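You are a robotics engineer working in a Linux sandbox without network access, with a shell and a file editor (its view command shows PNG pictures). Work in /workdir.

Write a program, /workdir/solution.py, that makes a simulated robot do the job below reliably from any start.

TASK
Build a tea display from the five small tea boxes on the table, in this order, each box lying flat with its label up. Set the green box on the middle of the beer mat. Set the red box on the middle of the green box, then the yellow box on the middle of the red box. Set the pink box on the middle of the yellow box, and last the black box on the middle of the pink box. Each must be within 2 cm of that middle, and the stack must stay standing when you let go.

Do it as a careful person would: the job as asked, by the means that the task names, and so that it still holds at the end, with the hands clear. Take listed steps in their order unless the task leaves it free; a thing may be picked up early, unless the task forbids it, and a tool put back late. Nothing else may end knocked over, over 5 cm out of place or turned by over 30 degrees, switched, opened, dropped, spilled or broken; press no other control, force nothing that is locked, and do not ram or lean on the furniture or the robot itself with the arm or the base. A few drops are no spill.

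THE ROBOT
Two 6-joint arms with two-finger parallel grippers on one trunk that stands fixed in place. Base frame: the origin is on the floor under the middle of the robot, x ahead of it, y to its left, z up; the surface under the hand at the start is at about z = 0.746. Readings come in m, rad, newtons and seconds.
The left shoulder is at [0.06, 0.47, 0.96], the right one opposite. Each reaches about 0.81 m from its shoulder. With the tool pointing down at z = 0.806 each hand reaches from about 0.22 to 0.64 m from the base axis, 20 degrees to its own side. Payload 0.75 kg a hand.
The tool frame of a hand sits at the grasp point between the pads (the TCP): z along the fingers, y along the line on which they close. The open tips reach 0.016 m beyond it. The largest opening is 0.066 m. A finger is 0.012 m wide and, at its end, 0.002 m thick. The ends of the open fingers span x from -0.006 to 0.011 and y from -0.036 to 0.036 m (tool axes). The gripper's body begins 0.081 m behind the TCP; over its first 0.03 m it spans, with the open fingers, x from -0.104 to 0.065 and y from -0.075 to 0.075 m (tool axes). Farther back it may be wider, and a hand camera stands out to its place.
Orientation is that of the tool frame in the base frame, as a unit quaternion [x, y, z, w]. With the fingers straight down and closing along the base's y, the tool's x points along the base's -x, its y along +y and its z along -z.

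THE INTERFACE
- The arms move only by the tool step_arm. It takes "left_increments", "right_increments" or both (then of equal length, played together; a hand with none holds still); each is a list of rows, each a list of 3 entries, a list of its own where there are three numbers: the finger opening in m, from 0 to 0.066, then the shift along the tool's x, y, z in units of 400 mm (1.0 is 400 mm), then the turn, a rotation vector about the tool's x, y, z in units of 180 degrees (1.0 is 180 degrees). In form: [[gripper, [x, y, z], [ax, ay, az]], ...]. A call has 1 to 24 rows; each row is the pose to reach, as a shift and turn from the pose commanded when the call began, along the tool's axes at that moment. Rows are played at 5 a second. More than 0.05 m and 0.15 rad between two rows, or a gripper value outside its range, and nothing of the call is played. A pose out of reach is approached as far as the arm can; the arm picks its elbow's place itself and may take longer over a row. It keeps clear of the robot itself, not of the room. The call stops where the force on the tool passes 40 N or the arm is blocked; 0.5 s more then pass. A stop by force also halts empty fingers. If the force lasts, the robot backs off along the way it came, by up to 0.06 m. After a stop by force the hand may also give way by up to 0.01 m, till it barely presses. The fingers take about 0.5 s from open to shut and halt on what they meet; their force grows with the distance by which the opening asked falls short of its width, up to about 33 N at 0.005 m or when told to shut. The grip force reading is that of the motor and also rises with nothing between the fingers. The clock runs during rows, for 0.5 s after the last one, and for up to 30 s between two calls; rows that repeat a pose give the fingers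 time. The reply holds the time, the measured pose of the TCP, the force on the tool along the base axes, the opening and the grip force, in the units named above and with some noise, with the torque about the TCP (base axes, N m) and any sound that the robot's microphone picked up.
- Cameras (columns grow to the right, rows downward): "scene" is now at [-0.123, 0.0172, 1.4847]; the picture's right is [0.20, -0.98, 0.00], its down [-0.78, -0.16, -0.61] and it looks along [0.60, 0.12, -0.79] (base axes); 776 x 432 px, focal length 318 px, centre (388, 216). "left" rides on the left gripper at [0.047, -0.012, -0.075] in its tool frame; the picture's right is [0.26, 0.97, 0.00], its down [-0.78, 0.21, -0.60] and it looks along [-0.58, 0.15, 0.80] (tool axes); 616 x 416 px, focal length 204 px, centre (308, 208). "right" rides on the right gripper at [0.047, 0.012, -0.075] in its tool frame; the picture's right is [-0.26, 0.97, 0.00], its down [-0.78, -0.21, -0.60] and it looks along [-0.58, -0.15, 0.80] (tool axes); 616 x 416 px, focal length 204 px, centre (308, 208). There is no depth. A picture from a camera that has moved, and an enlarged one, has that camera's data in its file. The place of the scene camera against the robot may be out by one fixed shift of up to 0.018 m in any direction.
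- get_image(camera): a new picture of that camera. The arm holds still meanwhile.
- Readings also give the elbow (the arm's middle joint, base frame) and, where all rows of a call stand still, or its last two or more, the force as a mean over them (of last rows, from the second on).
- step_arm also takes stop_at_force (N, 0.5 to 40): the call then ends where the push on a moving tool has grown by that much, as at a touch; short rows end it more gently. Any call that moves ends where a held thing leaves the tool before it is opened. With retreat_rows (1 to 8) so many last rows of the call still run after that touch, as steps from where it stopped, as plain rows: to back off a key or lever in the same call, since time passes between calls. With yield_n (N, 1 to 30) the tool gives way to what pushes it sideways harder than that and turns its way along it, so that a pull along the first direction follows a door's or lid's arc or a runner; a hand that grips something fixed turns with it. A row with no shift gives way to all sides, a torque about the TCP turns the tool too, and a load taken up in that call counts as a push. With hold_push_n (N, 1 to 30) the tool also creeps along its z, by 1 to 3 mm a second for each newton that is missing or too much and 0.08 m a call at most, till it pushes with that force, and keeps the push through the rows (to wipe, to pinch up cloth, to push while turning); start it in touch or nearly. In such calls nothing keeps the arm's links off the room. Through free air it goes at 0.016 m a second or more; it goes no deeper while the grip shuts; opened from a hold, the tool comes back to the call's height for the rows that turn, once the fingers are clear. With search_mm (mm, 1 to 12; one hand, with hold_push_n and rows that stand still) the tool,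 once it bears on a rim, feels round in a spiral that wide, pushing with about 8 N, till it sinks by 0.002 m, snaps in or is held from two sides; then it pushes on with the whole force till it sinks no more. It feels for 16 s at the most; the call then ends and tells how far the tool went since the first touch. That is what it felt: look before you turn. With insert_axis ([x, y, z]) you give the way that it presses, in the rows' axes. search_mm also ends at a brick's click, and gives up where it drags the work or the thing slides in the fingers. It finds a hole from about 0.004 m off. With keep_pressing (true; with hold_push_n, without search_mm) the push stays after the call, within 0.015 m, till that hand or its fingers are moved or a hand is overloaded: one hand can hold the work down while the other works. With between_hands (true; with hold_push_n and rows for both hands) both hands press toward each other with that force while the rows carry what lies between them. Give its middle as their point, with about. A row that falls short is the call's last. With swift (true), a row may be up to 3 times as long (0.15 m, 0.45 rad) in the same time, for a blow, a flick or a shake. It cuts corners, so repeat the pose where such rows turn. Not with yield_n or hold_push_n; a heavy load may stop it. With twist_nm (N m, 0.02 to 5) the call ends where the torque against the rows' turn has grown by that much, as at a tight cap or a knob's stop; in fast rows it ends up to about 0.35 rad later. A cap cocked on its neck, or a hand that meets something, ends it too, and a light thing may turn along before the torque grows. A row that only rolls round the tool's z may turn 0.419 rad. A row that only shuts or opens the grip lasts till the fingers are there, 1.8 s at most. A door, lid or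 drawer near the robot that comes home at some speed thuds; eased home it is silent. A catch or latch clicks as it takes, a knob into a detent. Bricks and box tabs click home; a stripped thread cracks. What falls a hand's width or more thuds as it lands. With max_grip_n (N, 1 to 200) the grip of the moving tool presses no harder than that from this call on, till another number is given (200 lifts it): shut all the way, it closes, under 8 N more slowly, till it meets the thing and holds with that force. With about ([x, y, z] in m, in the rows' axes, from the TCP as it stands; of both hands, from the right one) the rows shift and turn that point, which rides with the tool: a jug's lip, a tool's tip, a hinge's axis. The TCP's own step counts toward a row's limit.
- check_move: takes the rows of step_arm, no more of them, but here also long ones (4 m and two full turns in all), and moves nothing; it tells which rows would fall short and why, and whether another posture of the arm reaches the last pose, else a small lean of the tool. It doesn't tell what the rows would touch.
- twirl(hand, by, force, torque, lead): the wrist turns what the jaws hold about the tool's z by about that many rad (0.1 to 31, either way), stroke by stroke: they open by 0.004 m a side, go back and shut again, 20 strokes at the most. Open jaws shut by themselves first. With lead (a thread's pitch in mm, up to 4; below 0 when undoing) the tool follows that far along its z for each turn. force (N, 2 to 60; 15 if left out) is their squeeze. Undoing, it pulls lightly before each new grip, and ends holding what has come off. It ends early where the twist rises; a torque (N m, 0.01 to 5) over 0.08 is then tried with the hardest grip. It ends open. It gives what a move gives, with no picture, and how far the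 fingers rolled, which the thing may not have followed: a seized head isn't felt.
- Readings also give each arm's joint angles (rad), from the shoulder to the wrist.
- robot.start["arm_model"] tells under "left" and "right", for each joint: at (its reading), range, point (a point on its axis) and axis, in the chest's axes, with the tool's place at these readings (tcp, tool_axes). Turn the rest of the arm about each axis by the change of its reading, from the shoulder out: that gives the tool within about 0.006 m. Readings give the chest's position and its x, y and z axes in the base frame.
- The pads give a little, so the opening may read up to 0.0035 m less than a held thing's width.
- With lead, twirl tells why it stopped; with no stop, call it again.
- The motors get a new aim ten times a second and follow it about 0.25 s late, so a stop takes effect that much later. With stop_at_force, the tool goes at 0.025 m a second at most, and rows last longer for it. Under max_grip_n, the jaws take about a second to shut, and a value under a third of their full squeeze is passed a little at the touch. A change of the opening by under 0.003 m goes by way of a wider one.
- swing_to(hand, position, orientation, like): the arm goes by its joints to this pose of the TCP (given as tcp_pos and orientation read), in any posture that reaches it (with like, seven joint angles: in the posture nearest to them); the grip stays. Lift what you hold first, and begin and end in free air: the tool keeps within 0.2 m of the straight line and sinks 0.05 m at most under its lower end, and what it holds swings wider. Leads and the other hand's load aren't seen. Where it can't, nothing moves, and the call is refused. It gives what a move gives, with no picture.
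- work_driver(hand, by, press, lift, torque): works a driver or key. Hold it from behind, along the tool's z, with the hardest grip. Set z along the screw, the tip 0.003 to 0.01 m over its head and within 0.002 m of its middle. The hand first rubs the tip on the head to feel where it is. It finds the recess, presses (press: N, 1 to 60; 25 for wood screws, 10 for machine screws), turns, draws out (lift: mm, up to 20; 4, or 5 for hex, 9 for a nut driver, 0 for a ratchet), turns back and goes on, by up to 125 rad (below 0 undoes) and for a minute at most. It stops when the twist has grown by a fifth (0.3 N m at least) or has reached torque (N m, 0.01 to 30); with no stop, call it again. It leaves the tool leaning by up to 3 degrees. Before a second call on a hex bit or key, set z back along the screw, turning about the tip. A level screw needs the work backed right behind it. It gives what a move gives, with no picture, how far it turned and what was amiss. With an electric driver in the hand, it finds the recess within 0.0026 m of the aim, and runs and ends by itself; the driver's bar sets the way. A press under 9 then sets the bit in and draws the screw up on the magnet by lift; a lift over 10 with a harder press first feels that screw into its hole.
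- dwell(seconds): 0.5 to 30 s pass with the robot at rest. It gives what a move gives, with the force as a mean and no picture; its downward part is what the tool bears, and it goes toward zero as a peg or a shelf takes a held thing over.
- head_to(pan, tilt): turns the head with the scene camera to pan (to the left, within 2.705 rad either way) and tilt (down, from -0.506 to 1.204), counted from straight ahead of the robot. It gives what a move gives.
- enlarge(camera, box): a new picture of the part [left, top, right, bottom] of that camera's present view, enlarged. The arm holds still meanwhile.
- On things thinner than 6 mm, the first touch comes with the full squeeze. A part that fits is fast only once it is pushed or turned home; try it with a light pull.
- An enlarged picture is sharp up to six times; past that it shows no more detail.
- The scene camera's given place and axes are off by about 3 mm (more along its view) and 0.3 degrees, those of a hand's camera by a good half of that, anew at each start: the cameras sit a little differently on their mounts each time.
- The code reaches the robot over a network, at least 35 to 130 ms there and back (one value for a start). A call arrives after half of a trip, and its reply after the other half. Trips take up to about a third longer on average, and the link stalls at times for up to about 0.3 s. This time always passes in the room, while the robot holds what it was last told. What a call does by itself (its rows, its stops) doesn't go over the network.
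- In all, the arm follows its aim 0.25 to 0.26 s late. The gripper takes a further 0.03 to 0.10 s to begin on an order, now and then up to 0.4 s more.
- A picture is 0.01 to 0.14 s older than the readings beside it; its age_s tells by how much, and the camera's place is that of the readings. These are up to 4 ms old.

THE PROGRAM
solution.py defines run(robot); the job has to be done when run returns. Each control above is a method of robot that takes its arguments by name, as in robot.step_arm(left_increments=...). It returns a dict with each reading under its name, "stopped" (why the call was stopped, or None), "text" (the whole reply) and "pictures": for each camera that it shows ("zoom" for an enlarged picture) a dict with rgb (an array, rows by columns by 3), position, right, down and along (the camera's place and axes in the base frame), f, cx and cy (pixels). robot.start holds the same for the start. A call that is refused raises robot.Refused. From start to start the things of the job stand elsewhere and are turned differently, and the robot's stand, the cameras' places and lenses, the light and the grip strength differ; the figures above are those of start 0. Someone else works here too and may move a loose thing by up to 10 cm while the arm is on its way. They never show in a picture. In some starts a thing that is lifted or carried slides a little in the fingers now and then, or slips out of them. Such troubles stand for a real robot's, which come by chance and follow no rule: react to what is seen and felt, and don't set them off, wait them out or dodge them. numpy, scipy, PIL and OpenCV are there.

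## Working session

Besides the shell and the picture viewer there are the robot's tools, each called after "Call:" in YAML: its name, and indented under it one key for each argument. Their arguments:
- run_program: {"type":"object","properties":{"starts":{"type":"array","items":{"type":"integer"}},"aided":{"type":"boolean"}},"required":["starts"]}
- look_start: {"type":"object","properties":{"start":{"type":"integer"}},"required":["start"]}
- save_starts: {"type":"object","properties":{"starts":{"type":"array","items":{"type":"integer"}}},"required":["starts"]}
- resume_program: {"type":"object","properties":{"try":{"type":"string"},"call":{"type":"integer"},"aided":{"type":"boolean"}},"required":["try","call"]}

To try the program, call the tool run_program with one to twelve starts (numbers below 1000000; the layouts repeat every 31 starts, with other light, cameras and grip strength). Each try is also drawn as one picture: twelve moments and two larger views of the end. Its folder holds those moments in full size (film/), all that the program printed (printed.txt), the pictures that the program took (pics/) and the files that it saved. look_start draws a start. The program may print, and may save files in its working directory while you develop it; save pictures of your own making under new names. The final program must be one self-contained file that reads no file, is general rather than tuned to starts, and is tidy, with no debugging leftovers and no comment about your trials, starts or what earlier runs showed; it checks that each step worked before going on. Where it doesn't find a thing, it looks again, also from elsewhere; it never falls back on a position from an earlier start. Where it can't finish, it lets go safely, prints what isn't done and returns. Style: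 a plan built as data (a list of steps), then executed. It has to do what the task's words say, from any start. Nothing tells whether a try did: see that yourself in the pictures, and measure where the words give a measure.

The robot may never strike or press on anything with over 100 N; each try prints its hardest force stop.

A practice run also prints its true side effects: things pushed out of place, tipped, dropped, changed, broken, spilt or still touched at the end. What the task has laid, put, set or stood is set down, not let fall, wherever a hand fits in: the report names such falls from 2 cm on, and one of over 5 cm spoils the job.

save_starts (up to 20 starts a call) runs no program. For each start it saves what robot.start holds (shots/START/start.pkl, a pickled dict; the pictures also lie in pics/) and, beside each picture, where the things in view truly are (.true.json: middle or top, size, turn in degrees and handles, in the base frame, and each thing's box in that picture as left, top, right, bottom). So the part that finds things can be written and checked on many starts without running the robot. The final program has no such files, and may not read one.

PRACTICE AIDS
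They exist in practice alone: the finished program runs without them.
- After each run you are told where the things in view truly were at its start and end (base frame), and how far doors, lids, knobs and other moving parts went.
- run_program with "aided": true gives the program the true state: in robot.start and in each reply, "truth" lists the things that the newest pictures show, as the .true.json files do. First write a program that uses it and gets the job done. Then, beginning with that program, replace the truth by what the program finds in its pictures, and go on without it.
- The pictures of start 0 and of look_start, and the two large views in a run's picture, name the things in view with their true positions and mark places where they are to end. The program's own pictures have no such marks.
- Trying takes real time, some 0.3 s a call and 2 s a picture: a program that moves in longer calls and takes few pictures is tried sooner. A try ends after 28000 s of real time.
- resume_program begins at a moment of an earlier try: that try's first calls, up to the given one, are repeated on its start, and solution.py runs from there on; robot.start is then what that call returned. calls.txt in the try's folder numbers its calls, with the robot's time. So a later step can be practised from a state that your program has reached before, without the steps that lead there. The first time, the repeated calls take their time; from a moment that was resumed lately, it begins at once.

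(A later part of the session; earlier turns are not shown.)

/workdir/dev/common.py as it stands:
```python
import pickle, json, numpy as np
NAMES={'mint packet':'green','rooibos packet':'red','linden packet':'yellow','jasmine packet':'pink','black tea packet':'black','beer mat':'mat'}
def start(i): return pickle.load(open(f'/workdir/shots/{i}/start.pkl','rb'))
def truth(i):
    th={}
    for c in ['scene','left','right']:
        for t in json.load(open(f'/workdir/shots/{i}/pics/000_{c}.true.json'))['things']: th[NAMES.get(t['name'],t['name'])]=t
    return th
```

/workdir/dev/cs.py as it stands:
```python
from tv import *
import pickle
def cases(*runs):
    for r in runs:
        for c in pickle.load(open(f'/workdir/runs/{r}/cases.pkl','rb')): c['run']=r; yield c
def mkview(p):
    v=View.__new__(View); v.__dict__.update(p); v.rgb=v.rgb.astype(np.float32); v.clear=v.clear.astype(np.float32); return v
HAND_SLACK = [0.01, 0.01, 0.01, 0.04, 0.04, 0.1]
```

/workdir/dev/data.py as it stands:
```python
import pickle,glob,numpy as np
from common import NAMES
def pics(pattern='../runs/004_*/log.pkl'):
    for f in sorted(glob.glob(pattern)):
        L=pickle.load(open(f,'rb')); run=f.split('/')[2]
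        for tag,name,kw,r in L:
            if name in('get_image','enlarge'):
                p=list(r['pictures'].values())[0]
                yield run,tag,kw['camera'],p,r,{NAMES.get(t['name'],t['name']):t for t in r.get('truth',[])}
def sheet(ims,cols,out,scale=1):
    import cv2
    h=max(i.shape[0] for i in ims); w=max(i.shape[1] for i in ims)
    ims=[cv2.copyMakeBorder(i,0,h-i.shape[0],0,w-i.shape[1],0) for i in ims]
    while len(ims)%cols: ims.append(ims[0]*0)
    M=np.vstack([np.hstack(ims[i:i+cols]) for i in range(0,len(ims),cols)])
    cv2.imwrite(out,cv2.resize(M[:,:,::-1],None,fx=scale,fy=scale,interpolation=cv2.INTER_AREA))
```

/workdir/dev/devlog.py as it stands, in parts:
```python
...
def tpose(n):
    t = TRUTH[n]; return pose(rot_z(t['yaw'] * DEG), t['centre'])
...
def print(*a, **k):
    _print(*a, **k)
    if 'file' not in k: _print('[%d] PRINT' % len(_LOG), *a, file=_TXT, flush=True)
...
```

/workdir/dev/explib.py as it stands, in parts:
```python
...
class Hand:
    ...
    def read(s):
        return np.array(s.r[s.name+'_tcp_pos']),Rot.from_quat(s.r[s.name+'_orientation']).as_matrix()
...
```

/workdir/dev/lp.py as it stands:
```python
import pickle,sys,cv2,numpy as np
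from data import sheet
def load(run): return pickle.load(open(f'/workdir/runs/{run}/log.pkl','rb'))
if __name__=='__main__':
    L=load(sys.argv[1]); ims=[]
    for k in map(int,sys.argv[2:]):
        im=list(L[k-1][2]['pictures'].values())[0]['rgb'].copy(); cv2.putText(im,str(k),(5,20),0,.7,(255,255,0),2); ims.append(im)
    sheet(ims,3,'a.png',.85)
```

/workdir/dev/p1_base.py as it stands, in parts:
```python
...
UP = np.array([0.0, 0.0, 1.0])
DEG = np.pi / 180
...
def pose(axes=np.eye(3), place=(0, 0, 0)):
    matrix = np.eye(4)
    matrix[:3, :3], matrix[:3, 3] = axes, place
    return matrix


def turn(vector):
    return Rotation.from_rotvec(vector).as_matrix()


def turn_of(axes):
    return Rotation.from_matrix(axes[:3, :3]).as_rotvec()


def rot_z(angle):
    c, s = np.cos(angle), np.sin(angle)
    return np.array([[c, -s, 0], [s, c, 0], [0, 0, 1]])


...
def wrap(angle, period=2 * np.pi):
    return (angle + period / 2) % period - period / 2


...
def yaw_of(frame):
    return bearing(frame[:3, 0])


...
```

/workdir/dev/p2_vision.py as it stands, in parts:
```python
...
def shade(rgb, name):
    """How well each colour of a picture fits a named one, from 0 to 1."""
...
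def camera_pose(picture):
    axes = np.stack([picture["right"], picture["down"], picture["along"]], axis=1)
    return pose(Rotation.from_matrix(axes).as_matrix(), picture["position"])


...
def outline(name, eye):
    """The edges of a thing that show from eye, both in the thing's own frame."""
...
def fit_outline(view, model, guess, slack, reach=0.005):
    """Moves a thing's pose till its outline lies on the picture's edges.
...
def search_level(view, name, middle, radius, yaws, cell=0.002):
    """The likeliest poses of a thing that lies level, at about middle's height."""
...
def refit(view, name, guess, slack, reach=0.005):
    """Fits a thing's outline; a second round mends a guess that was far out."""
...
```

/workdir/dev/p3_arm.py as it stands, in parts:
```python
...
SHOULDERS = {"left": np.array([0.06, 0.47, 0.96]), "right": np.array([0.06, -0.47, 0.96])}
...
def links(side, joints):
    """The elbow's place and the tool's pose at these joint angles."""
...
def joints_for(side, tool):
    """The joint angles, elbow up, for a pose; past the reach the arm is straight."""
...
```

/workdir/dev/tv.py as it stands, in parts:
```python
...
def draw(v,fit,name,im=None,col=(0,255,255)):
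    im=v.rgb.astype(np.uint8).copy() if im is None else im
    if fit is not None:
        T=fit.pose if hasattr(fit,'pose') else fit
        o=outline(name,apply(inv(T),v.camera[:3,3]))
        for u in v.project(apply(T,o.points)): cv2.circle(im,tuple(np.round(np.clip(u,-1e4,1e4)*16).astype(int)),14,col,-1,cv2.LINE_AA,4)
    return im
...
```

```bash
cd /workdir/dev && cat > jo.py <<'E'
from cs import *
from lp import load
from common import NAMES
exec(open('p3_arm.py').read())
from scipy.optimize import least_squares
def gather(run):
    L=load(run); out=[]
    for c in cases(run):
        if c['kind']!='sight': continue
        name,kw,r=L[c['k']-1]; side=kw['camera']; p=r['pictures'][side]
        T={NAMES.get(t['name'],t['name']):t for t in r['truth']}
        if c['name'] not in T: continue
        v=mkview(c['view']); th=c['thing']; n=c['name']; R=[]
        for dz in (0,-.012,.012):
            g=search_level(v,n,th[:3,3]+dz*UP,.04,yaw_of(th)+np.arange(-12,13,6)*DEG)
            if g: R.append(refit(v,n,g[0],[.02,.02,.02,.08,.08,.2],.008))
            if R and R[-1].share>.9: break
        f=max(R,key=lambda f:f.share)
        if f.share<.75: continue
        tp=tpose(T[n]); per=np.pi/2 if n=='mat' else np.pi
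        tp=pose(rot_z(yaw_of(f.pose)+wrap(yaw_of(tp)-yaw_of(f.pose),per)),tp[:3,3]+(.0005*UP if n=='mat' else 0))
        gm=inv(pose(Rotation.from_quat(L[0][2][side+'_orientation']).as_matrix(),L[0][2][side+'_tcp_pos']))@camera_pose(L[0][2]['pictures'][side])
        reading=camera_pose(p)@inv(gm)
        out.append(dict(k=c['k'],side=side,name=n,seen=inv(v.camera)@f.pose,true=tp,scene=pose(rot_z(yaw_of(f.pose)+wrap(yaw_of(th)-yaw_of(f.pose),per)),th[:3,3]),reading=reading,mount=gm,share=f.share))
    return out
if __name__=='__main__':
    import sys
    for run in sys.argv[1:]: pickle.dump(gather(run),open(f'/workdir/runs/{run}/sights.pkl','wb'))
E
python3 jo.py 007_start0 007_start5 & python3 jo.py 007_start1; wait
cat > jo2.py <<'E'
from jo import *
import sys
for run in sys.argv[1:]:
  S=pickle.load(open(f'/workdir/runs/{run}/sights.pkl','rb'))
  for side in SHOULDERS:
    D=[s for s in S if s['side']==side]
    if len(D)<4: continue
    def err(x,s):
        q=joints_for(side,s['reading']); T=links(side,q+x[:6])[1]@pose(turn(x[9:12]),x[6:9])@s['mount']@s['seen']
        return np.r_[(T-s['true'])[:3,3]*1e3,turn_of(T@inv(s['true']))/DEG]
    r=least_squares(lambda x:np.r_[np.concatenate([err(x,s)/[1,1,1,.6,.6,.6] for s in D]),x[:6]/.05,x[6:9]/.002,x[9:]/.004],np.zeros(12),x_scale=.01)
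    print(run,side,'joint offs deg',r.x[:6]/DEG,'mount',r.x[6:9]*1e3,r.x[9:]/DEG)
    for s in D: print('  ',s['k'],s['name'][:3],'%.2f'%s['share'],np.round(joints_for(side,s['reading']),1),'raw',np.round(err(np.zeros(12),s),1),'res',np.round(err(r.x,s),1))
E
python3 jo2.py 007_start0 007_start5 007_start1
```

```text
007_start0 right joint offs deg [-1.31 -0.64  0.88  3.55 -0.86  0.8 ] mount [ 0.6  -0.32 -2.42] [-0.1  -0.14  0.01]
   9 gre 1.00 [ 0.3  0.6  1.4  0.   0.7 -0. ] raw [-0.8 -1.5 -7.2 -3.  -0.1  3.3] res [-0.4  0.1 -0.8  0.7  0.4 -0. ]
   11 gre 0.99 [ 0.4  0.8  1.3 -0.   0.6 -0.1] raw [-0.3  4.3 -5.9 -3.1 -0.4  3.7] res [ 0.9  0.2 -0.1  0.5  0.2 -0. ]
   13 gre 0.99 [ 0.4  0.8  1.3 -0.   0.6 -0. ] raw [-0.   4.5 -5.4 -3.5 -0.7  3.6] res [ 0.8 -0.  -0.1  0.1 -0.1 -0.2]
   25 yel 0.99 [ 0.3  0.4  1.8  0.4  0.7 -1.1] raw [-2.5  1.4 -8.  -3.3 -1.   4. ] res [-0.2  0.7 -1.5 -0.2 -0.6 -0.4]
   27 yel 0.99 [ 0.3  0.5  1.8  0.4  0.6 -1.1] raw [-2.8  5.2 -6.6 -2.9 -0.5  4.4] res [-0.2  0.3 -0.6 -0.2 -0.1 -0.3]
   29 yel 1.00 [ 0.3  0.6  1.7  0.4  0.6 -1.1] raw [-3.1  5.2 -6.4 -2.8 -0.4  4.4] res [-0.2  0.3 -0.3 -0.1  0.1 -0.2]
   46 gre 1.00 [ 0.5  1.   0.8 -0.5  1.4  1.6] raw [ 4.9 -2.1  4.2 -3.2 -0.3  2.3] res [0.1 0.7 0.2 0.2 0.6 0. ]
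   48 gre 1.00 [ 0.5  1.1  0.7 -0.5  1.4  1.6] raw [ 2.9 -0.5  2.7 -3.2 -0.5  2.7] res [0.2 1.  0.6 0.2 0.1 0.4]
   50 gre 0.94 [ 0.5  1.1  0.8 -0.6  1.3  1.7] raw [ 3.6  1.   3.1 -3.7 -0.7  2.9] res [ 0.1  0.6  0.4 -0.2  0.   0.4]
   58 mat 1.00 [ 0.4  0.8  1.2  0.2  0.5 -0.3] raw [ -8.1   3.  -12.6  -3.6  -0.9   3.8] res [ 0.1 -0.3 -0.1 -0.  -0.2  0.1]
   70 gre 1.00 [ 0.6  1.   0.8 -0.6  1.5  1.7] raw [ 5.6 -3.5  5.1 -3.5 -0.5  1.9] res [ 0.7 -0.4  0.1 -0.   0.4 -0.1]
   72 gre 1.00 [ 0.5  1.1  0.8 -0.6  1.4  1.7] raw [ 4.3  2.   4.1 -3.6 -1.3  3.2] res [ 0.6 -0.2  0.1 -0.2 -0.5  0.7]
   79 gre 1.00 [ 0.4  0.7  1.1 -0.4  0.9  0.9] raw [ 4.  -3.   0.2 -3.5 -0.7  3.1] res [-0.6 -0.7 -0.6  0.3 -0.1  0.4]
   81 gre 0.92 [ 0.4  0.9  1.1 -0.5  0.8  0.9] raw [ 2.6  2.4 -0.7 -3.5 -0.3  3.3] res [-0.3 -0.4  0.1  0.3  0.2  0.3]
   83 gre 0.90 [ 0.4  0.9  1.  -0.4  0.9  0.9] raw [ 2.6  2.5 -0.2 -3.5 -0.2  3.2] res [-0.2 -0.4  0.4  0.2  0.3  0.2]
   94 gre 1.00 [ 0.6  1.   0.8 -0.6  1.5  1.7] raw [ 5.4 -2.7  4.9 -3.4 -0.4  1.9] res [ 0.1 -0.2  0.1 -0.1  0.6 -0.4]
   96 gre 0.99 [ 0.5  1.   0.9 -0.6  1.4  1.7] raw [ 4.2 -0.2  3.6 -3.4 -0.8  2.5] res [ 0.1  0.1  0.5 -0.  -0.  -0.2]
   98 gre 0.95 [ 0.5  1.   0.9 -0.6  1.3  1.8] raw [ 4.5  0.9  3.5 -3.5 -0.8  2.6] res [-0.1 -0.   0.2 -0.1  0.1 -0.2]
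   105 mat 1.00 [ 0.4  0.8  1.2  0.2  0.5 -0.4] raw [ -8.1   2.9 -12.6  -3.6  -0.9   3.8] res [ 0.1 -0.3 -0.1 -0.  -0.2  0. ]
   117 gre 1.00 [ 0.6  0.9  0.9 -0.6  1.4  1.7] raw [ 6.  -2.5  4.9 -3.2 -0.8  2. ] res [ 0.1  0.1 -0.2  0.1  0.2 -0.4]
   119 gre 0.96 [ 0.5  1.   0.9 -0.6  1.3  1.8] raw [ 4.1  0.9  3.7 -3.5 -0.8  2.4] res [-0.3  0.2  0.6 -0.1  0.1 -0.3]
   121 gre 0.97 [ 0.5  1.   0.9 -0.6  1.3  1.8] raw [ 4.1  1.1  3.4 -3.5 -0.9  2.5] res [-0.3  0.3  0.3 -0.1 -0.1 -0.3]
   127 mat 0.99 [ 0.4  0.8  1.2  0.2  0.5 -0.3] raw [ -8.    2.9 -12.8  -3.6  -0.9   3.9] res [ 0.2 -0.4 -0.2  0.  -0.2  0.1]
007_start5 left joint offs deg [-0.89 -0.9   1.26  1.16 -2.18 -2.92] mount [ 1.83  2.18 -1.07] [-0.16 -0.13 -0.02]
   25 gre 1.00 [-0.7  0.8  1.2 -0.6  0.7  1. ] raw [-1.7  3.5 -2.9  1.   0.3 -2.8] res [-0.4  1.9  0.   0.7 -0.2 -0.6]
   27 gre 0.95 [-0.7  0.9  1.1 -0.6  0.7  1. ] raw [ 0.4  2.2 -2.9  0.4  0.1 -2.3] res [ 0.3  0.9  0.4  0.1 -0.5 -0.2]
   29 gre 0.94 [-0.7  0.9  1.1 -0.6  0.6  1. ] raw [ 1.   1.6 -3.3  0.3  0.4 -2.3] res [ 0.7  0.3 -0.1  0.  -0.2 -0.2]
   38 mat 0.90 [-0.7  1.   0.9  0.2  0.6 -0.3] raw [ 5.   8.5 -4.8  2.1  1.2 -1.1] res [ 0.5  1.   0.3  0.1  0.  -0.3]
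   51 red 0.90 [-0.4  0.7  1.1  0.   0.9  0. ] raw [-3.2  5.  -6.   1.3  1.  -1.3] res [-0.7 -0.4 -0.1  0.5 -0.8  0.2]
   53 red 0.98 [-0.4  0.9  1.1  0.   0.8 -0. ] raw [ 0.6  4.4 -5.7  1.   1.6 -1.3] res [ 0.7 -1.   0.2  0.1 -0.2  0.1]
   55 red 0.98 [-0.4  0.9  1.   0.   0.8  0. ] raw [ 0.7  4.3 -5.5  1.   1.6 -1.3] res [ 0.7 -1.   0.3  0.1 -0.2  0.1]
   66 red 0.91 [-0.7  0.9  0.9  0.6  1.3 -1.6] raw [ 0.6 11.2 -4.8  1.3  3.2 -0.9] res [ 1.8 -0.5 -0.2 -0.1  0.5 -0.9]
   68 red 0.93 [-0.7  1.   0.9  0.7  1.2 -1.6] raw [ 2.2 10.1 -3.5  2.1  2.  -0.4] res [ 1.8 -1.4  0.7  0.6 -0.6 -0.5]
   76 gre 0.92 [-0.4  0.9  1.1 -0.1  0.5  0.3] raw [-2.2  3.  -9.2  1.1  1.4 -1.2] res [ 0.1 -3.6 -1.5 -0.1 -0.1  0. ]
   104 yel 0.86 [-0.9  0.9  1.  -0.7  1.   1.4] raw [-1.5  5.5  0.1  0.9 -0.2 -2.6] res [ 0.5  3.2  1.   1.2 -0.7 -0.1]
   106 yel 0.99 [-0.9  1.   0.9 -0.7  1.   1.4] raw [ 0.   4.7 -0.1  0.   0.5 -2.9] res [ 0.9  2.2  1.   0.4  0.  -0.5]
   108 yel 0.99 [-0.9  1.   0.9 -0.7  1.   1.4] raw [-0.1  4.4  0.3 -0.1  0.6 -2.8] res [ 0.8  1.7  1.   0.3  0.2 -0.4]
   116 red 0.97 [-0.4  0.8  1.1 -0.2  0.6  0.4] raw [-2.7  2.4 -6.6  0.6  1.2 -1.7] res [ 0.5 -3.3 -0.2 -0.4 -0.1 -0.1]
   128 pin 1.00 [-0.9  0.4  2.   1.   0.6 -1.7] raw [ 8.6 15.8 -1.7  2.6  0.6  0.2] res [ 0.   4.9 -0.8  0.   0.2 -0.3]
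   130 pin 0.97 [-0.8  0.5  1.9  1.1  0.6 -1.8] raw [ 9.9 13.2 -1.5  2.8  0.1  0.3] res [ 0.   3.4  0.   0.3 -0.1 -0.3]
   132 pin 0.98 [-0.8  0.6  1.9  1.1  0.6 -1.8] raw [ 9.7 13.  -1.1  2.8  0.1  0.3] res [ 0.2  3.3  0.1  0.3 -0.2 -0.3]
   138 yel 0.99 [-0.4  0.8  1.  -0.1  0.7  0.2] raw [-2.8  4.8 -7.8  1.1  1.2 -1.7] res [-0.2 -2.2 -0.5 -0.1 -0.2 -0.3]
   152 bla 0.82 [-0.6  0.8  1.2 -0.7  1.2  1.9] raw [-3.   1.6  1.2 -1.2  0.6 -2.4] res [ 0.3  0.4 -0.7  0.1 -0.1 -0.1]
   154 bla 0.80 [-0.7  0.9  1.2 -0.7  1.2  1.9] raw [-0.6  1.8  1.6 -1.2  1.  -2.5] res [ 1.   0.2  0.2  0.3  0.3 -0.3]
   156 bla 0.82 [-0.7  0.9  1.1 -0.7  1.2  1.9] raw [-0.6  1.7  2.1 -1.3  1.  -2.4] res [ 1.  -0.2  0.5  0.2  0.3 -0.2]
   163 pin 1.00 [-0.4  0.7  1.  -0.2  0.7  0.3] raw [-3.1  3.2 -6.9  1.1  1.2 -1.8] res [-0.2 -2.7 -0.5  0.1 -0.1 -0.2]
   178 bla 0.81 [-0.6  0.8  1.1 -0.7  1.3  1.9] raw [-3.1  1.7  1.9 -1.3  0.8 -2.2] res [ 0.2 -0.3 -0.6  0.2  0.2  0.2]
   180 bla 0.79 [-0.7  0.9  1.1 -0.7  1.2  1.9] raw [-0.9  1.7  1.8 -1.2  1.1 -2.2] res [0.7 0.  0.1 0.4 0.4 0.1]
   182 bla 0.78 [-0.7  0.9  1.1 -0.7  1.2  1.9] raw [-0.9  1.8  2.3 -1.3  1.  -2.1] res [ 0.8 -0.4  0.6  0.2  0.4  0.2]
   191 pin 1.00 [-0.4  0.7  1.  -0.2  0.7  0.3] raw [-2.7  3.2 -6.9  1.1  1.2 -1.2] res [ 0.1 -2.6 -0.4  0.  -0.1  0.4]
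   206 bla 0.82 [-0.6  0.9  1.1 -0.7  1.4  1.9] raw [-3.2  1.8  2.  -1.3  0.9 -3.1] res [ 0.2 -0.4 -0.6  0.2  0.3 -0.7]
   208 bla 0.83 [-0.7  0.9  1.1 -0.7  1.3  1.9] raw [-0.7  1.9  1.9 -1.2  1.  -3. ] res [ 1.  -0.   0.4  0.3  0.3 -0.7]
   210 bla 0.79 [-0.7  0.9  1.1 -0.7  1.2  1.9] raw [-0.6  1.9  2.  -1.3  1.  -2.9] res [ 1.  -0.3  0.4  0.2  0.4 -0.7]
   217 pin 0.99 [-0.4  0.8  1.  -0.2  0.7  0.3] raw [-2.8  3.2 -7.   1.1  1.1 -1.2] res [ 0.  -2.7 -0.6  0.1 -0.1  0.4]
   232 bla 0.81 [-0.6  0.9  1.1 -0.7  1.4  1.9] raw [-3.1  1.7  1.9 -1.3  0.9 -2.4] res [ 0.3 -0.5 -0.6  0.2  0.3 -0. ]
   234 bla 0.83 [-0.7  0.9  1.1 -0.7  1.2  1.9] raw [-0.6  1.6  1.8 -1.2  1.  -2.4] res [ 1.1 -0.3  0.2  0.3  0.3 -0.1]
   236 bla 0.81 [-0.7  0.9  1.1 -0.7  1.2  1.9] raw [-0.7  1.7  1.7 -1.2  1.  -2.4] res [ 0.9 -0.5  0.2  0.3  0.3 -0.1]
   243 pin 1.00 [-0.4  0.7  1.  -0.2  0.7  0.3] raw [-2.8  3.4 -7.1  1.1  1.2 -1.2] res [-0.  -2.5 -0.6  0.  -0.1  0.4]
007_start5 right joint offs deg [ 0.61 -0.53  1.66 -1.32 -2.68 -2.44] mount [-1.31  1.06 -2.12] [ 0.19  0.03 -0.02]
   9 gre 1.00 [ 0.6  0.7  1.2 -0.   0.5  0.1] raw [-3.2 -3.  -3.9  1.4  2.8 -2.9] res [-0.8  0.  -0.  -0.3 -0.   0.1]
   11 gre 0.90 [ 0.6  0.9  1.2 -0.1  0.4  0.2] raw [ 2.5 -6.3 -5.2  1.8  2.4 -3.1] res [ 0.6  0.5 -0.6  0.3 -0.2  0.3]
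   13 gre 0.92 [ 0.5  0.9  1.1 -0.   0.4  0.1] raw [ 2.4 -4.8 -4.2  1.9  2.6 -2.9] res [ 1.   0.5 -0.2  0.3 -0.1  0.2]
   88 yel 0.95 [0.6 0.4 1.6 0.  1.1 0.1] raw [-5.  -1.9  1.8  0.4  2.1 -3.8] res [-0.  -0.2  0.3  0.1  0.1 -0.1]
   90 yel 0.94 [0.6 0.5 1.6 0.  1.  0.1] raw [-2.7 -2.5  0.8  0.5  2.  -3.9] res [-0.1 -0.3  0.1  0.3  0.1 -0.1]
   92 yel 0.94 [0.6 0.6 1.6 0.  1.  0.1] raw [-2.1 -2.6  1.1  0.4  2.1 -4. ] res [-0.1 -0.5  0.4  0.3  0.2 -0.1]
007_start1 left joint offs deg [-0.8   0.42 -0.26  2.75  0.05  2.96] mount [-1.91 -0.6   0.42] [-0.11 -0.34  0.02]
   219 gre 1.00 [-0.9  0.8  1.1  0.7  0.8 -1.2] raw [-4.5  0.1 -3.3 -3.6  2.3  3.8] res [ 0.6 -0.5 -0.3  0.1 -0.1 -0.2]
   221 gre 1.00 [-0.9  1.   1.   0.6  0.9 -1.2] raw [-2.6  2.6 -2.2 -3.7  2.6  4. ] res [ 0.  -0.3 -0.1 -0.1  0.4 -0.1]
   223 gre 1.00 [-0.9  1.   1.   0.6  0.8 -1.2] raw [-2.1  2.8 -1.5 -3.9  2.6  4.1] res [ 0.1 -0.2  0.1 -0.3  0.4 -0.1]
   229 mat 1.00 [-0.9  0.8  1.2  0.7  1.  -1.8] raw [-13.7  -2.6  -7.8  -3.9   1.5   4.7] res [-1.8 -0.4 -0.2 -0.4  0.1  0.3]
   241 red 0.98 [-0.4  0.8  1.  -0.2  1.2  0.7] raw [-0.9 -2.   3.4 -2.   1.1  5.2] res [ 0.4  0.3 -1.2  0.5 -0.6  0.8]
   243 red 0.99 [-0.4  0.9  1.  -0.2  1.1  0.8] raw [-1.4  0.2  3.1 -2.1  1.4  5.1] res [-0.2  0.7 -0.9  0.4 -0.3  0.6]
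   245 red 0.97 [-0.4  0.9  1.1 -0.2  1.   0.8] raw [ 0.   1.3  4.  -2.3  1.6  5.3] res [-0.1  0.9 -0.6  0.2 -0.2  0.7]
   255 gre 0.99 [-0.8  0.5  1.6  0.1  0.7 -0.4] raw [-12.4   3.1  -4.5  -3.2   2.1   4.4] res [ 0.3  0.1 -0.8 -0.9 -0.3 -0.7]
   267 yel 0.99 [-0.7  0.9  1.1 -0.9  1.   1.4] raw [ 3.4  0.2  9.8 -1.2  3.5  3.8] res [-0.6  0.3  1.4  0.1 -0.  -0.1]
   269 yel 0.99 [-0.7  1.   0.9 -0.9  0.9  1.3] raw [ 2.7  1.1  8.8 -2.1  3.7  3.6] res [-1.1  0.3  1.  -0.7  0.  -0.2]
   271 yel 0.99 [-0.7  1.   0.9 -0.9  0.9  1.4] raw [ 4.1  1.1  8.8 -2.2  3.7  3.8] res [-0.9  0.2  0.9 -0.8  0.  -0.1]
   278 red 0.97 [-0.1  0.5  1.8 -1.2  0.7  1.8] raw [ 9.1 -2.6 11.7 -2.8  2.4  4.2] res [-0.4  0.4 -0.5 -0.   0.2 -0.4]
   290 pin 1.00 [-0.7  0.2  2.   0.   0.9 -0.1] raw [-4.9 -3.9  2.2 -0.8  1.   5.6] res [ 0.6 -0.3  0.1  1.1 -0.6  0.1]
   292 pin 1.00 [-0.7  0.3  2.  -0.   0.8 -0.1] raw [-3.8 -0.9  1.9 -1.2  1.5  5.8] res [ 0.4 -0.7 -0.   0.4  0.1  0.1]
   294 pin 1.00 [-0.7  0.4  2.  -0.   0.8 -0.1] raw [-2.6 -0.4  2.2 -1.3  1.6  5.9] res [ 0.7 -0.4  0.1  0.1  0.3  0.1]
   301 yel 1.00 [-0.8  0.7  1.1 -0.   1.4 -0.3] raw [-12.9   1.1  -2.   -2.5   1.8   4. ] res [ 0.8  1.4 -0.6 -0.6 -0.3 -0.3]
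   313 bla 1.00 [-1.   0.5  1.6 -0.   1.  -1.5] raw [-7.4 -4.2  2.4 -2.7  2.2  4.6] res [-0.1  0.1 -0.2 -0.7  0.  -0.5]
   315 bla 0.98 [-1.   0.5  1.7 -0.   0.9 -1.5] raw [-4.6 -2.   3.  -2.8  2.5  5. ] res [-0.3  0.   0.3 -1.   0.5 -0.4]
   317 bla 0.97 [-0.9  0.6  1.6 -0.1  0.9 -1.4] raw [-4.  -1.7  3.5 -2.3  2.8  5.2] res [-0.2  0.2  0.4 -0.6  0.8 -0.2]
   325 pin 0.99 [-0.8  0.7  1.  -0.   1.5 -0.3] raw [-12.8   0.3  -0.5  -2.2   2.7   3.7] res [ 0.1  0.7  0.4 -0.3  0.6 -0.3]
007_start1 right joint offs deg [ 0.36 -0.63  1.21 -0.38 -1.16 -3.33] mount [ 1.37  0.37 -2.93] [ 0.18 -0.07 -0.02]
   9 gre 0.94 [ 0.4  0.8  1.2  1.1  0.7 -1.5] raw [-1.   5.5  1.1  1.3  2.7 -2.5] res [-0.3 -0.4  0.  -0.3 -0.2 -0.9]
   11 gre 0.99 [ 0.5  1.   1.1  1.1  0.6 -1.4] raw [ 1.3  3.8 -0.5  1.7  2.9 -2.3] res [-0.1 -0.4  0.2 -0.1  0.1 -0.7]
   13 gre 0.96 [ 0.5  1.   1.1  1.1  0.6 -1.5] raw [ 1.5  4.2  0.4  1.8  3.1 -2. ] res [-0.2  0.1  0.4  0.1  0.2 -0.4]
   24 gre 1.00 [ 0.4  0.8  1.2  1.1  0.7 -1.5] raw [-0.2  6.5  0.3  1.8  2.5 -1. ] res [ 0.2  0.7 -0.6  0.2 -0.3  0.6]
   26 gre 0.96 [ 0.5  1.   1.1  1.1  0.7 -1.5] raw [ 1.2  4.4  0.2  1.8  3.1 -1.2] res [-0.2  0.3  0.2  0.1  0.2  0.3]
   28 gre 0.93 [ 0.5  1.   1.   1.1  0.7 -1.5] raw [ 1.4  4.6  0.5  2.   3.1 -0.9] res [-0.   0.6  0.3  0.2  0.2  0.6]
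   39 gre 1.00 [ 0.4  0.8  1.2  1.1  0.7 -1.5] raw [-0.9  5.5 -0.   1.7  2.5 -1. ] res [-0.3 -0.3 -0.8  0.1 -0.4  0.5]
   41 gre 0.98 [ 0.5  1.   1.1  1.1  0.7 -1.5] raw [ 1.2  4.   0.3  1.8  3.1 -1.2] res [-0.1 -0.1  0.3  0.1  0.2  0.4]
   43 gre 0.96 [ 0.5  1.   1.1  1.1  0.7 -1.5] raw [ 1.1  3.7  0.4  1.7  3.1 -1.2] res [-0.6 -0.3  0.3 -0.   0.2  0.3]
   54 gre 0.99 [ 0.4  0.8  1.3  1.1  0.7 -1.5] raw [-1.   6.1  0.1  1.8  2.5 -1. ] res [-0.4  0.2 -0.7  0.1 -0.3  0.5]
   56 gre 0.95 [ 0.5  1.   1.1  1.1  0.7 -1.5] raw [ 1.5  4.   0.4  1.6  3.1 -1.4] res [-0.3  0.2  0.5 -0.1  0.2  0.2]
   58 gre 0.95 [ 0.5  1.   1.   1.1  0.7 -1.5] raw [ 1.3  3.9  0.2  1.7  3.1 -1.4] res [-0.4 -0.   0.3 -0.   0.2  0.2]
   69 gre 1.00 [ 0.4  0.8  1.2  1.1  0.7 -1.5] raw [-0.3  5.6 -0.2  1.7  2.6 -1.5] res [ 0.1 -0.1 -0.9  0.1 -0.2  0. ]
   71 gre 0.98 [ 0.5  1.   1.1  1.1  0.7 -1.5] raw [ 1.6  3.8  0.2  1.8  3.1 -1.6] res [ 0.3 -0.3  0.3  0.1  0.2 -0.1]
   73 gre 0.93 [ 0.5  1.   1.   1.1  0.7 -1.5] raw [ 1.7  3.7  0.7  1.8  3.1 -1.6] res [ 0.1 -0.2  0.6  0.1  0.2 -0.1]
   84 gre 1.00 [ 0.4  0.8  1.3  1.1  0.7 -1.5] raw [-0.6  5.7  0.2  1.7  2.6 -1.5] res [-0.2 -0.1 -0.6  0.1 -0.3  0. ]
   86 gre 0.98 [ 0.5  1.   1.1  1.1  0.7 -1.5] raw [ 1.2  3.9  0.4  1.8  3.2 -1.6] res [-0.2 -0.2  0.4  0.1  0.2 -0.1]
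   88 gre 0.96 [ 0.5  1.   1.   1.1  0.7 -1.5] raw [ 1.5  4.   0.3  1.8  3.1 -1.6] res [-0.   0.   0.3  0.1  0.2 -0.1]
   99 gre 1.00 [ 0.4  0.8  1.2  1.1  0.7 -1.5] raw [-0.7  6.2 -0.1  1.7  2.6 -1.4] res [-0.1  0.4 -0.9  0.1 -0.3  0.1]
   101 gre 0.97 [ 0.5  1.   1.1  1.1  0.7 -1.5] raw [ 1.2  4.5  0.3  1.8  3.1 -1.6] res [-0.2  0.3  0.3  0.1  0.2 -0.1]
   103 gre 0.97 [ 0.5  1.   1.   1.1  0.7 -1.5] raw [ 1.5  4.3  0.2  1.6  3.1 -1.7] res [-0.1  0.5  0.3 -0.1  0.2 -0.2]
   114 gre 1.00 [ 0.4  0.8  1.2  1.1  0.7 -1.5] raw [-1.   5.6 -0.1  1.8  2.4 -1.5] res [-0.5 -0.2 -0.9  0.2 -0.5  0. ]
   116 gre 0.96 [ 0.5  1.   1.1  1.1  0.7 -1.5] raw [ 1.1  3.9  0.4  1.8  3.1 -1.7] res [-0.3 -0.2  0.5  0.1  0.2 -0.1]
   118 gre 0.97 [ 0.5  1.   1.1  1.1  0.7 -1.5] raw [ 1.3  3.6  0.3  1.7  3.2 -1.8] res [-0.4 -0.2  0.4  0.   0.3 -0.2]
   129 gre 1.00 [ 0.4  0.8  1.3  1.1  0.7 -1.5] raw [-1.   5.4  0.1  1.7  2.6 -1.6] res [-0.5 -0.4 -0.7  0.  -0.2 -0.1]
   131 gre 0.96 [ 0.5  1.   1.1  1.1  0.7 -1.5] raw [ 1.2  3.9  0.2  1.8  3.1 -1.8] res [-0.2 -0.1  0.4  0.1  0.2 -0.2]
   133 gre 0.95 [ 0.5  1.   1.   1.1  0.6 -1.5] raw [ 1.3  3.6  0.5  1.7  3.1 -1.8] res [-0.4 -0.3  0.5 -0.   0.2 -0.2]
   144 gre 1.00 [ 0.4  0.8  1.3  1.1  0.7 -1.5] raw [ 0.1  5.8  0.3  1.8  2.5 -1.5] res [ 0.5  0.1 -0.5  0.2 -0.4  0. ]
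   146 gre 0.97 [ 0.5  1.   1.1  1.1  0.7 -1.5] raw [ 1.8  3.8  0.3  1.7  3.1 -1.8] res [ 0.4 -0.3  0.5  0.1  0.2 -0.2]
   148 gre 0.98 [ 0.5  1.   1.   1.1  0.6 -1.5] raw [ 2.3  3.9  0.2  1.6  3.2 -1.9] res [ 0.6  0.   0.2 -0.1  0.3 -0.3]
   159 gre 1.00 [ 0.4  0.8  1.2  1.1  0.7 -1.5] raw [ 0.1  6.1  0.   1.8  2.5 -1.6] res [ 0.7  0.3 -0.8  0.1 -0.4 -0.1]
   161 gre 0.97 [ 0.5  1.   1.1  1.1  0.7 -1.5] raw [ 1.6  4.   0.2  1.7  3.1 -1.9] res [ 0.1  0.1  0.4  0.1  0.2 -0.3]
   163 gre 0.97 [ 0.5  1.   1.   1.1  0.7 -1.5] raw [ 1.9  4.   0.5  1.4  3.2 -1.9] res [ 0.3  0.1  0.5 -0.3  0.2 -0.4]
   174 gre 1.00 [ 0.4  0.8  1.2  1.1  0.7 -1.4] raw [ 0.   5.5  0.2  1.7  2.7 -1. ] res [ 0.8 -0.3 -0.6  0.1 -0.3  0.6]
   176 gre 0.99 [ 0.5  1.   1.   1.1  0.7 -1.5] raw [ 1.6  3.9  0.3  1.8  3.  -1.2] res [ 0.5 -0.2  0.3  0.1  0.1  0.3]
   178 gre 0.97 [ 0.5  1.   1.   1.1  0.7 -1.5] raw [ 1.8  3.6  0.4  1.7  3.2 -1.2] res [ 0.3 -0.3  0.4  0.   0.3  0.3]
   189 gre 1.00 [ 0.4  0.8  1.2  1.1  0.7 -1.5] raw [ 0.3  5.6 -0.1  1.8  2.5 -1. ] res [ 0.9 -0.  -0.8  0.1 -0.4  0.5]
   191 gre 0.98 [ 0.5  1.   1.1  1.1  0.7 -1.5] raw [ 1.9  3.9  0.2  1.7  3.  -1.3] res [ 0.7 -0.2  0.3  0.   0.1  0.2]
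   193 gre 0.92 [ 0.5  1.   1.   1.1  0.7 -1.5] raw [ 1.8  4.   0.5  1.7  3.2 -1.3] res [0.3 0.1 0.5 0.  0.3 0.2]
   204 gre 1.00 [ 0.8  0.8  1.2 -0.   0.5  0.1] raw [ 1.7  1.9 -4.5  1.6  2.  -3. ] res [ 0.1  0.2 -0.9  0.1 -0.2  0. ]
   206 gre 1.00 [ 0.8  1.   1.  -0.   0.5  0.1] raw [ 3.5  0.7 -3.9  1.3  2.1 -3.1] res [-0.   0.5 -0.3 -0.2 -0.1 -0.1]
   208 gre 0.99 [ 0.8  1.   1.  -0.   0.5  0.1] raw [ 3.8  0.4 -3.6  1.3  2.2 -3.1] res [ 0.2  0.4  0.  -0.2  0.1 -0. ]
```

```bash
cd /workdir/dev && cat > kf.py <<'E'
from jo import *
import sys
SP=np.array([0.015,0.012,0.02,0.045,0.035,0.045,0.012,0.012,0.002,0.005,0.005,0.015,0.012])
def corrected(side,j,e):
    t=links(side,j+e[:6])[1]; return pose(turn(e[9:12])@t[:3,:3],t[:3,3]+e[6:9]+e[12]*(t[:3,3]-(.5,0,0))*(1,1,0))
def test(drift,noise,scale,verbose=False):
  E=[];O=[];P=[]
  for run in ('007_start0','007_start5','007_start1'):
    S=pickle.load(open(f'/workdir/runs/{run}/sights.pkl','rb'))
    for side in SHOULDERS:
        e=np.zeros(13); C=np.diag((SP*np.r_[np.ones(12),scale])**2); last=None; tw=np.eye(3); of=np.zeros(3)
        for s in S:
            if s['side']!=side or norm((s['scene']-s['true'])[:2,3])>.025 or (run=='007_start0' and s['k'] in(70,72)): continue
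            j=joints_for(side,s['reading']); seen=s['mount']@s['seen']; th=s['scene']
            def miss(e):
                f=corrected(side,j,e)@seen; return np.append(th[:3,3]-f[:3,3],turn_of(th@inv(f)))
            f=pose(s['reading'][:3,:3]@tw,s['reading'][:3,3]+of)@seen; old=np.append(th[:3,3]-f[:3,3],turn_of(th@inv(f)))
            t=th@inv(seen); tw=s['reading'][:3,:3].T@t[:3,:3]; of=t[:3,3]-s['reading'][:3,3]
            C=C+np.diag(np.r_[np.zeros(6),drift,0]**2)
            m=miss(e); H=np.stack([(m-miss(e+1e-5*u))/1e-5 for u in np.eye(13)],1)
            K=C@H.T@inv(H@C@H.T+np.diag(np.array(noise)**2)); e=e+K@m; C=C-K@H@C
            P.append(miss(e))
            if last is not None and last!=s['name']:
                E.append(m); O.append(old)
                if verbose: print(run,s['k'],s['name'][:3],np.round(np.r_[m[:3]*1e3,m[3:]/DEG],1),'old',np.round(np.r_[old[:3]*1e3,old[3:]/DEG],1))
            last=s['name']
  k=np.r_[[1e3]*3,[1/DEG]*3]
  print(drift,noise,scale,'rms',np.sqrt((np.array(E)**2).mean(0))*k,'old',np.sqrt((np.array(O)**2).mean(0))*k,'post max',abs(np.array(P)).max(0)*k)
N=[.0004]*3+[.012,.012,.005]
test([.002,.002,.001,.004,.004,.01],N,1,True)
test([.002,.002,.001,.004,.004,.01],N,0)
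test([.003,.003,.001,.002,.002,.01],N,0)
test([.003,.003,.0007,.0,.0,.01],N,0)
test([.003,.003,.0007,.0,.0,.01],[.0003]*3+[.008,.008,.004],0)
test([.001,.001,.0007,.0,.0,.01],[.0003]*3+[.008,.008,.004],1)
E
python3 kf.py
```

```text
007_start0 25 yel [-0.1 -0.6  1.8  0.7  0.6 -0.1] old [ 4.4  1.3  3.1  0.9 -1.5 -0.3]
007_start0 46 gre [ 2.3  4.3 -2.5 -0.1  0.1  1.3] old [ -8.1  12.4 -12.2   4.1   3.3   2.6]
007_start0 58 mat [-1.7 -0.5 -0.1  0.   0.1  0.4] old [10.2  2.1 14.7  4.4 -2.9 -0.9]
007_start0 79 gre [ 0.5 -0.7  0.3 -0.4  0.1 -0.4] old [-9.3  5.2 -6.5  0.8  2.8  0.8]
007_start0 105 mat [-1.5 -0.4  0.2  0.1  0.   0.3] old [10.   2.7 15.3  4.5 -2.6 -0.6]
007_start0 117 gre [ 0.4  0.1  0.2 -0.2  0.1 -0.1] old [-12.5   8.9 -11.6   2.6   4.4   1.1]
007_start0 127 mat [-1.1 -0.2  0.3  0.  -0.2  0.2] old [ 9.9  2.9 15.6  4.6 -2.7 -0.7]
007_start5 38 mat [ 1.9 -3.6  1.9 -0.6 -0.7 -0.8] old [ 1.2 -7.   1.  -2.1 -0.7 -1.5]
007_start5 51 red [ 4.8  2.5  0.2 -0.3  0.7  0.9] old [ 6.8  6.9 -1.4  0.5  0.6  1.3]
007_start5 76 gre [-0.   1.9  1.   0.2 -0.1 -0.7] old [ 5.8  6.4  0.2  1.4 -2.8  0.6]
007_start5 104 yel [-0.3 -2.7 -2.3 -1.   0.5 -0.3] old [-1.9 -4.4 -8.5  0.6 -0.6  0.8]
007_start5 116 red [ 1.   0.1  0.4  0.7  0.  -0.3] old [ 5.9  4.8  9.1 -1.2 -1.2 -1. ]
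007_start5 128 pin [-3.3  3.1 -1.   0.6 -0.2 -0.2] old [-11.9 -13.9  -6.6  -2.9   0.6  -2.2]
007_start5 138 yel [ 3.2 -1.8  0.9  0.2  0.2 -0.1] old [19.5  6.3  2.   1.2 -2.9  1.8]
007_start5 152 bla [0.2 0.7 0.7 0.2 0.1 0.2] old [-0.4  2.4 -9.5  2.3 -1.8  1.3]
007_start5 163 pin [ 0.4 -0.9  0.1  0.1  0.1 -0.4] old [ 7.2 -0.5 10.6 -1.9 -2.6 -1. ]
007_start5 178 bla [-0.5  0.2  0.7  0.  -0.1  0.2] old [-1.   1.3 -9.5  2.4 -2.1  1.1]
007_start5 191 pin [-1.3 -0.7  0.2  0.1  0.2  1. ] old [ 5.8 -0.6 10.8 -1.9 -2.6  0.4]
007_start5 206 bla [ 2.2  0.3  0.7 -0.  -0.2 -0.7] old [ 2.4  1.3 -9.6  2.4 -2.1 -0.1]
007_start5 217 pin [ 0.3 -0.3  0.3  0.1  0.3 -0.5] old [ 7.   0.  10.7 -2.  -2.6 -1.1]
007_start5 232 bla [-0.4 -0.   0.5  0.1 -0.1  0.2] old [-0.7  0.8 -9.6  2.4 -2.1  1.1]
007_start5 243 pin [ 0.2 -0.6  0.1  0.1  0.2 -0.4] old [ 6.7 -0.4 10.5 -1.9 -2.6 -1.1]
007_start5 88 yel [-3.  -1.3 -2.   0.  -0.1 -0.1] old [ 1.7 -5.8 -5.2 -0.8 -0.9 -0.8]
007_start1 229 mat [ 0.9  2.6  0.9  0.5  0.1 -0. ] old [ 4.1  0.8 -0.7 -0.8 -0.8 -0.4]
007_start1 241 red [-1.7 -6.5  1.7 -1.5  0.6 -0.6] old [-4.3 10.9 -6.9  4.2  0.7  0.7]
007_start1 255 gre [-0.8  0.1  1.2  0.8 -0.   0.1] old [ 4.8 -1.5  3.9  0.3 -2.  -0.1]
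007_start1 267 yel [-0.4  0.6 -2.2 -0.3  0.1  0.4] old [-9.8  4.6 -8.6  2.2  2.1 -1.3]
007_start1 278 red [ 1.5  2.2  2.5 -0.1 -0.2  0.1] old [ 0.1 -3.2  5.6 -1.1 -0.6 -0.6]
007_start1 290 pin [ 0.9 -1.6 -2.  -1.5  0.2 -0.6] old [13.8  9.   0.9  0.5 -2.7  0.2]
007_start1 301 yel [-1.1 -1.8  2.   0.8  0.2  0.3] old [-1.6 -0.4  2.   1.  -0.3  1.7]
007_start1 313 bla [ 1.7  3.1 -0.7  0.9 -0.  -0.2] old [ 7.   1.1 -0.2 -0.4 -3.3 -1. ]
007_start1 325 pin [-1.8 -2.7 -0.7 -0.4 -0.4  0.3] old [-4.1  3.7  5.6  3.5  0.5  1.9]
[0.002, 0.002, 0.001, 0.004, 0.004, 0.01] [0.0004, 0.0004, 0.0004, 0.012, 0.012, 0.005] 1 rms [1.69 2.13 1.28 0.57 0.29 0.49] old [7.66 5.56 8.45 2.37 2.2  1.17] post max [0.18 0.23 0.31 0.95 0.66 0.25]
[0.002, 0.002, 0.001, 0.004, 0.004, 0.01] [0.0004, 0.0004, 0.0004, 0.012, 0.012, 0.005] 0 rms [2.96 2.55 1.33 0.56 0.3  0.5 ] old [7.66 5.56 8.45 2.37 2.2  1.17] post max [0.19 0.23 0.31 0.95 0.69 0.22]
[0.003, 0.003, 0.001, 0.002, 0.002, 0.01] [0.0004, 0.0004, 0.0004, 0.012, 0.012, 0.005] 0 rms [3.14 2.55 1.32 0.54 0.3  0.49] old [7.66 5.56 8.45 2.37 2.2  1.17] post max [0.16 0.23 0.31 1.16 0.67 0.16]
[0.003, 0.003, 0.0007, 0.0, 0.0, 0.01] [0.0004, 0.0004, 0.0004, 0.012, 0.012, 0.005] 0 rms [3.17 2.62 1.27 0.52 0.32 0.49] old [7.66 5.56 8.45 2.37 2.2  1.17] post max [0.16 0.23 0.32 1.36 0.92 0.16]
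[0.003, 0.003, 0.0007, 0.0, 0.0, 0.01] [0.0003, 0.0003, 0.0003, 0.008, 0.008, 0.004] 0 rms [3.19 2.65 1.31 0.51 0.31 0.5 ] old [7.66 5.56 8.45 2.37 2.2  1.17] post max [0.18 0.24 0.33 1.33 0.86 0.12]
[0.001, 0.001, 0.0007, 0.0, 0.0, 0.01] [0.0003, 0.0003, 0.0003, 0.008, 0.008, 0.004] 1 rms [1.62 2.14 1.23 0.52 0.32 0.49] old [7.66 5.56 8.45 2.37 2.2  1.17] post max [0.2  0.24 0.33 1.31 0.86 0.31]
```

```bash
cd /workdir/dev && cat > ih.py <<'E'
from cs import *
import sys
ims=[]
for c in cases(*sys.argv[1:]):
    if c['kind']=='held':
        v=mkview(c['view']); n=c['name']; T=c['tool']@c['fit']
        f=fit_outline(v,lambda e:outline(n,e),T,[.005]*3+[.07]*3,.002)
        print(c['run'],c['k'],n,'%.2f %.2f'%(f.share,f.visible),c['fit'][:3,3]*1e3,'prior',c['held'][:3,3]*1e3)
        if f.share<.8:
            im=draw(v,T,n); im[v.clear<.5]//=2; cv2.putText(im,'%d %.2f'%(c['k'],f.share),(170,70),0,.7,(255,255,0),2); ims.append(im[40:300,150:470])
            ims.append(np.uint8(np.stack([shade(v.rgb,n),shade(v.rgb,'pale'),0*v.clear],-1)*255)[40:300,150:470])
sheet(ims[:20],4,'a.png',1.2)
E
python3 ih.py 007_start5 007_start1 007_start0
```

```text
007_start5 38 green 0.81 0.83 [-4.26  0.33 11.62] prior [-1.79  0.   12.72]
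007_start5 40 green 0.64 0.83 [-4.37  0.38 11.76] prior [-4.26  0.33 11.62]
007_start5 76 red 0.28 0.83 [-1.79  0.   12.72] prior [-1.79  0.   12.72]
007_start5 78 red 0.38 0.83 [-1.79  0.   12.72] prior [-1.79  0.   12.72]
007_start5 116 yellow 0.95 0.83 [-2.64  0.12 14.44] prior [-1.79  0.   12.72]
007_start5 118 yellow 0.91 0.84 [-0.84  0.03 16.94] prior [-2.64  0.12 14.44]
007_start5 138 pink 0.99 0.83 [-1.31  0.23 14.82] prior [-1.79  0.   12.72]
007_start5 140 pink 0.97 0.83 [-1.32  0.2  14.81] prior [-1.31  0.23 14.82]
007_start5 163 black 0.76 0.83 [-4.01  0.24 12.63] prior [-1.79  0.   12.72]
007_start5 166 black 0.73 0.84 [-3.59  0.03 12.77] prior [-4.01  0.24 12.63]
007_start5 191 black 0.59 0.81 [ 2.33  0.24 20.07] prior [-1.79  0.   12.72]
007_start5 194 black 0.84 0.82 [ 2.57  0.54 20.19] prior [ 2.33  0.24 20.07]
007_start5 217 black 0.77 0.83 [-2.47  0.22 15.93] prior [-1.79  0.   12.72]
007_start5 220 black 0.75 0.84 [-1.97  0.   15.91] prior [-2.47  0.22 15.93]
007_start5 243 black 0.71 0.84 [-4.54  0.23 12.53] prior [-1.79  0.   12.72]
007_start5 246 black 0.77 0.84 [-4.1   0.2  12.66] prior [-4.54  0.23 12.53]
007_start1 229 green 0.97 0.83 [-1.73  0.38 12.5 ] prior [-1.79 -0.   12.72]
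007_start1 231 green 0.77 0.83 [-1.7   0.43 12.49] prior [-1.73  0.38 12.5 ]
007_start1 255 red 0.64 0.82 [-2.14  0.43  8.1 ] prior [-1.21  0.    9.64]
007_start1 257 red 0.68 0.82 [-1.98  0.43  7.99] prior [-2.14  0.43  8.1 ]
007_start1 278 yellow 0.92 0.83 [-1.26  0.62 14.65] prior [-1.41 -0.   14.14]
007_start1 280 yellow 0.86 0.82 [-1.3   0.63 14.75] prior [-1.26  0.62 14.65]
007_start1 301 pink 0.88 0.80 [-0.09  0.88  8.32] prior [-0.  0.  9.]
007_start1 303 pink 0.88 0.80 [-0.04  0.82  8.29] prior [-0.09  0.88  8.32]
007_start1 325 black 0.89 0.79 [0.65 0.48 7.67] prior [-0.  0.  9.]
007_start1 327 black 0.93 0.79 [0.64 0.44 7.68] prior [0.65 0.48 7.67]
007_start0 35 yellow 0.79 0.82 [-2.99 -0.23  9.04] prior [-1.64  0.   10.42]
007_start0 58 green 0.91 0.82 [-2.04 -0.32  9.01] prior [-1.85 -0.   11.46]
007_start0 60 green 0.92 0.83 [-1.95 -0.28  8.99] prior [-2.04 -0.32  9.01]
007_start0 105 green 0.90 0.82 [-1.24 -0.28 10.39] prior [-1.85  0.   11.46]
007_start0 107 green 0.96 0.82 [-1.19 -0.32 10.45] prior [-1.24 -0.28 10.39]
007_start0 127 green 0.90 0.84 [-1.88 -0.35 12.19] prior [-1.85  0.   11.46]
007_start0 129 green 0.95 0.84 [-1.96 -0.22 12.51] prior [-1.88 -0.35 12.19]
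```

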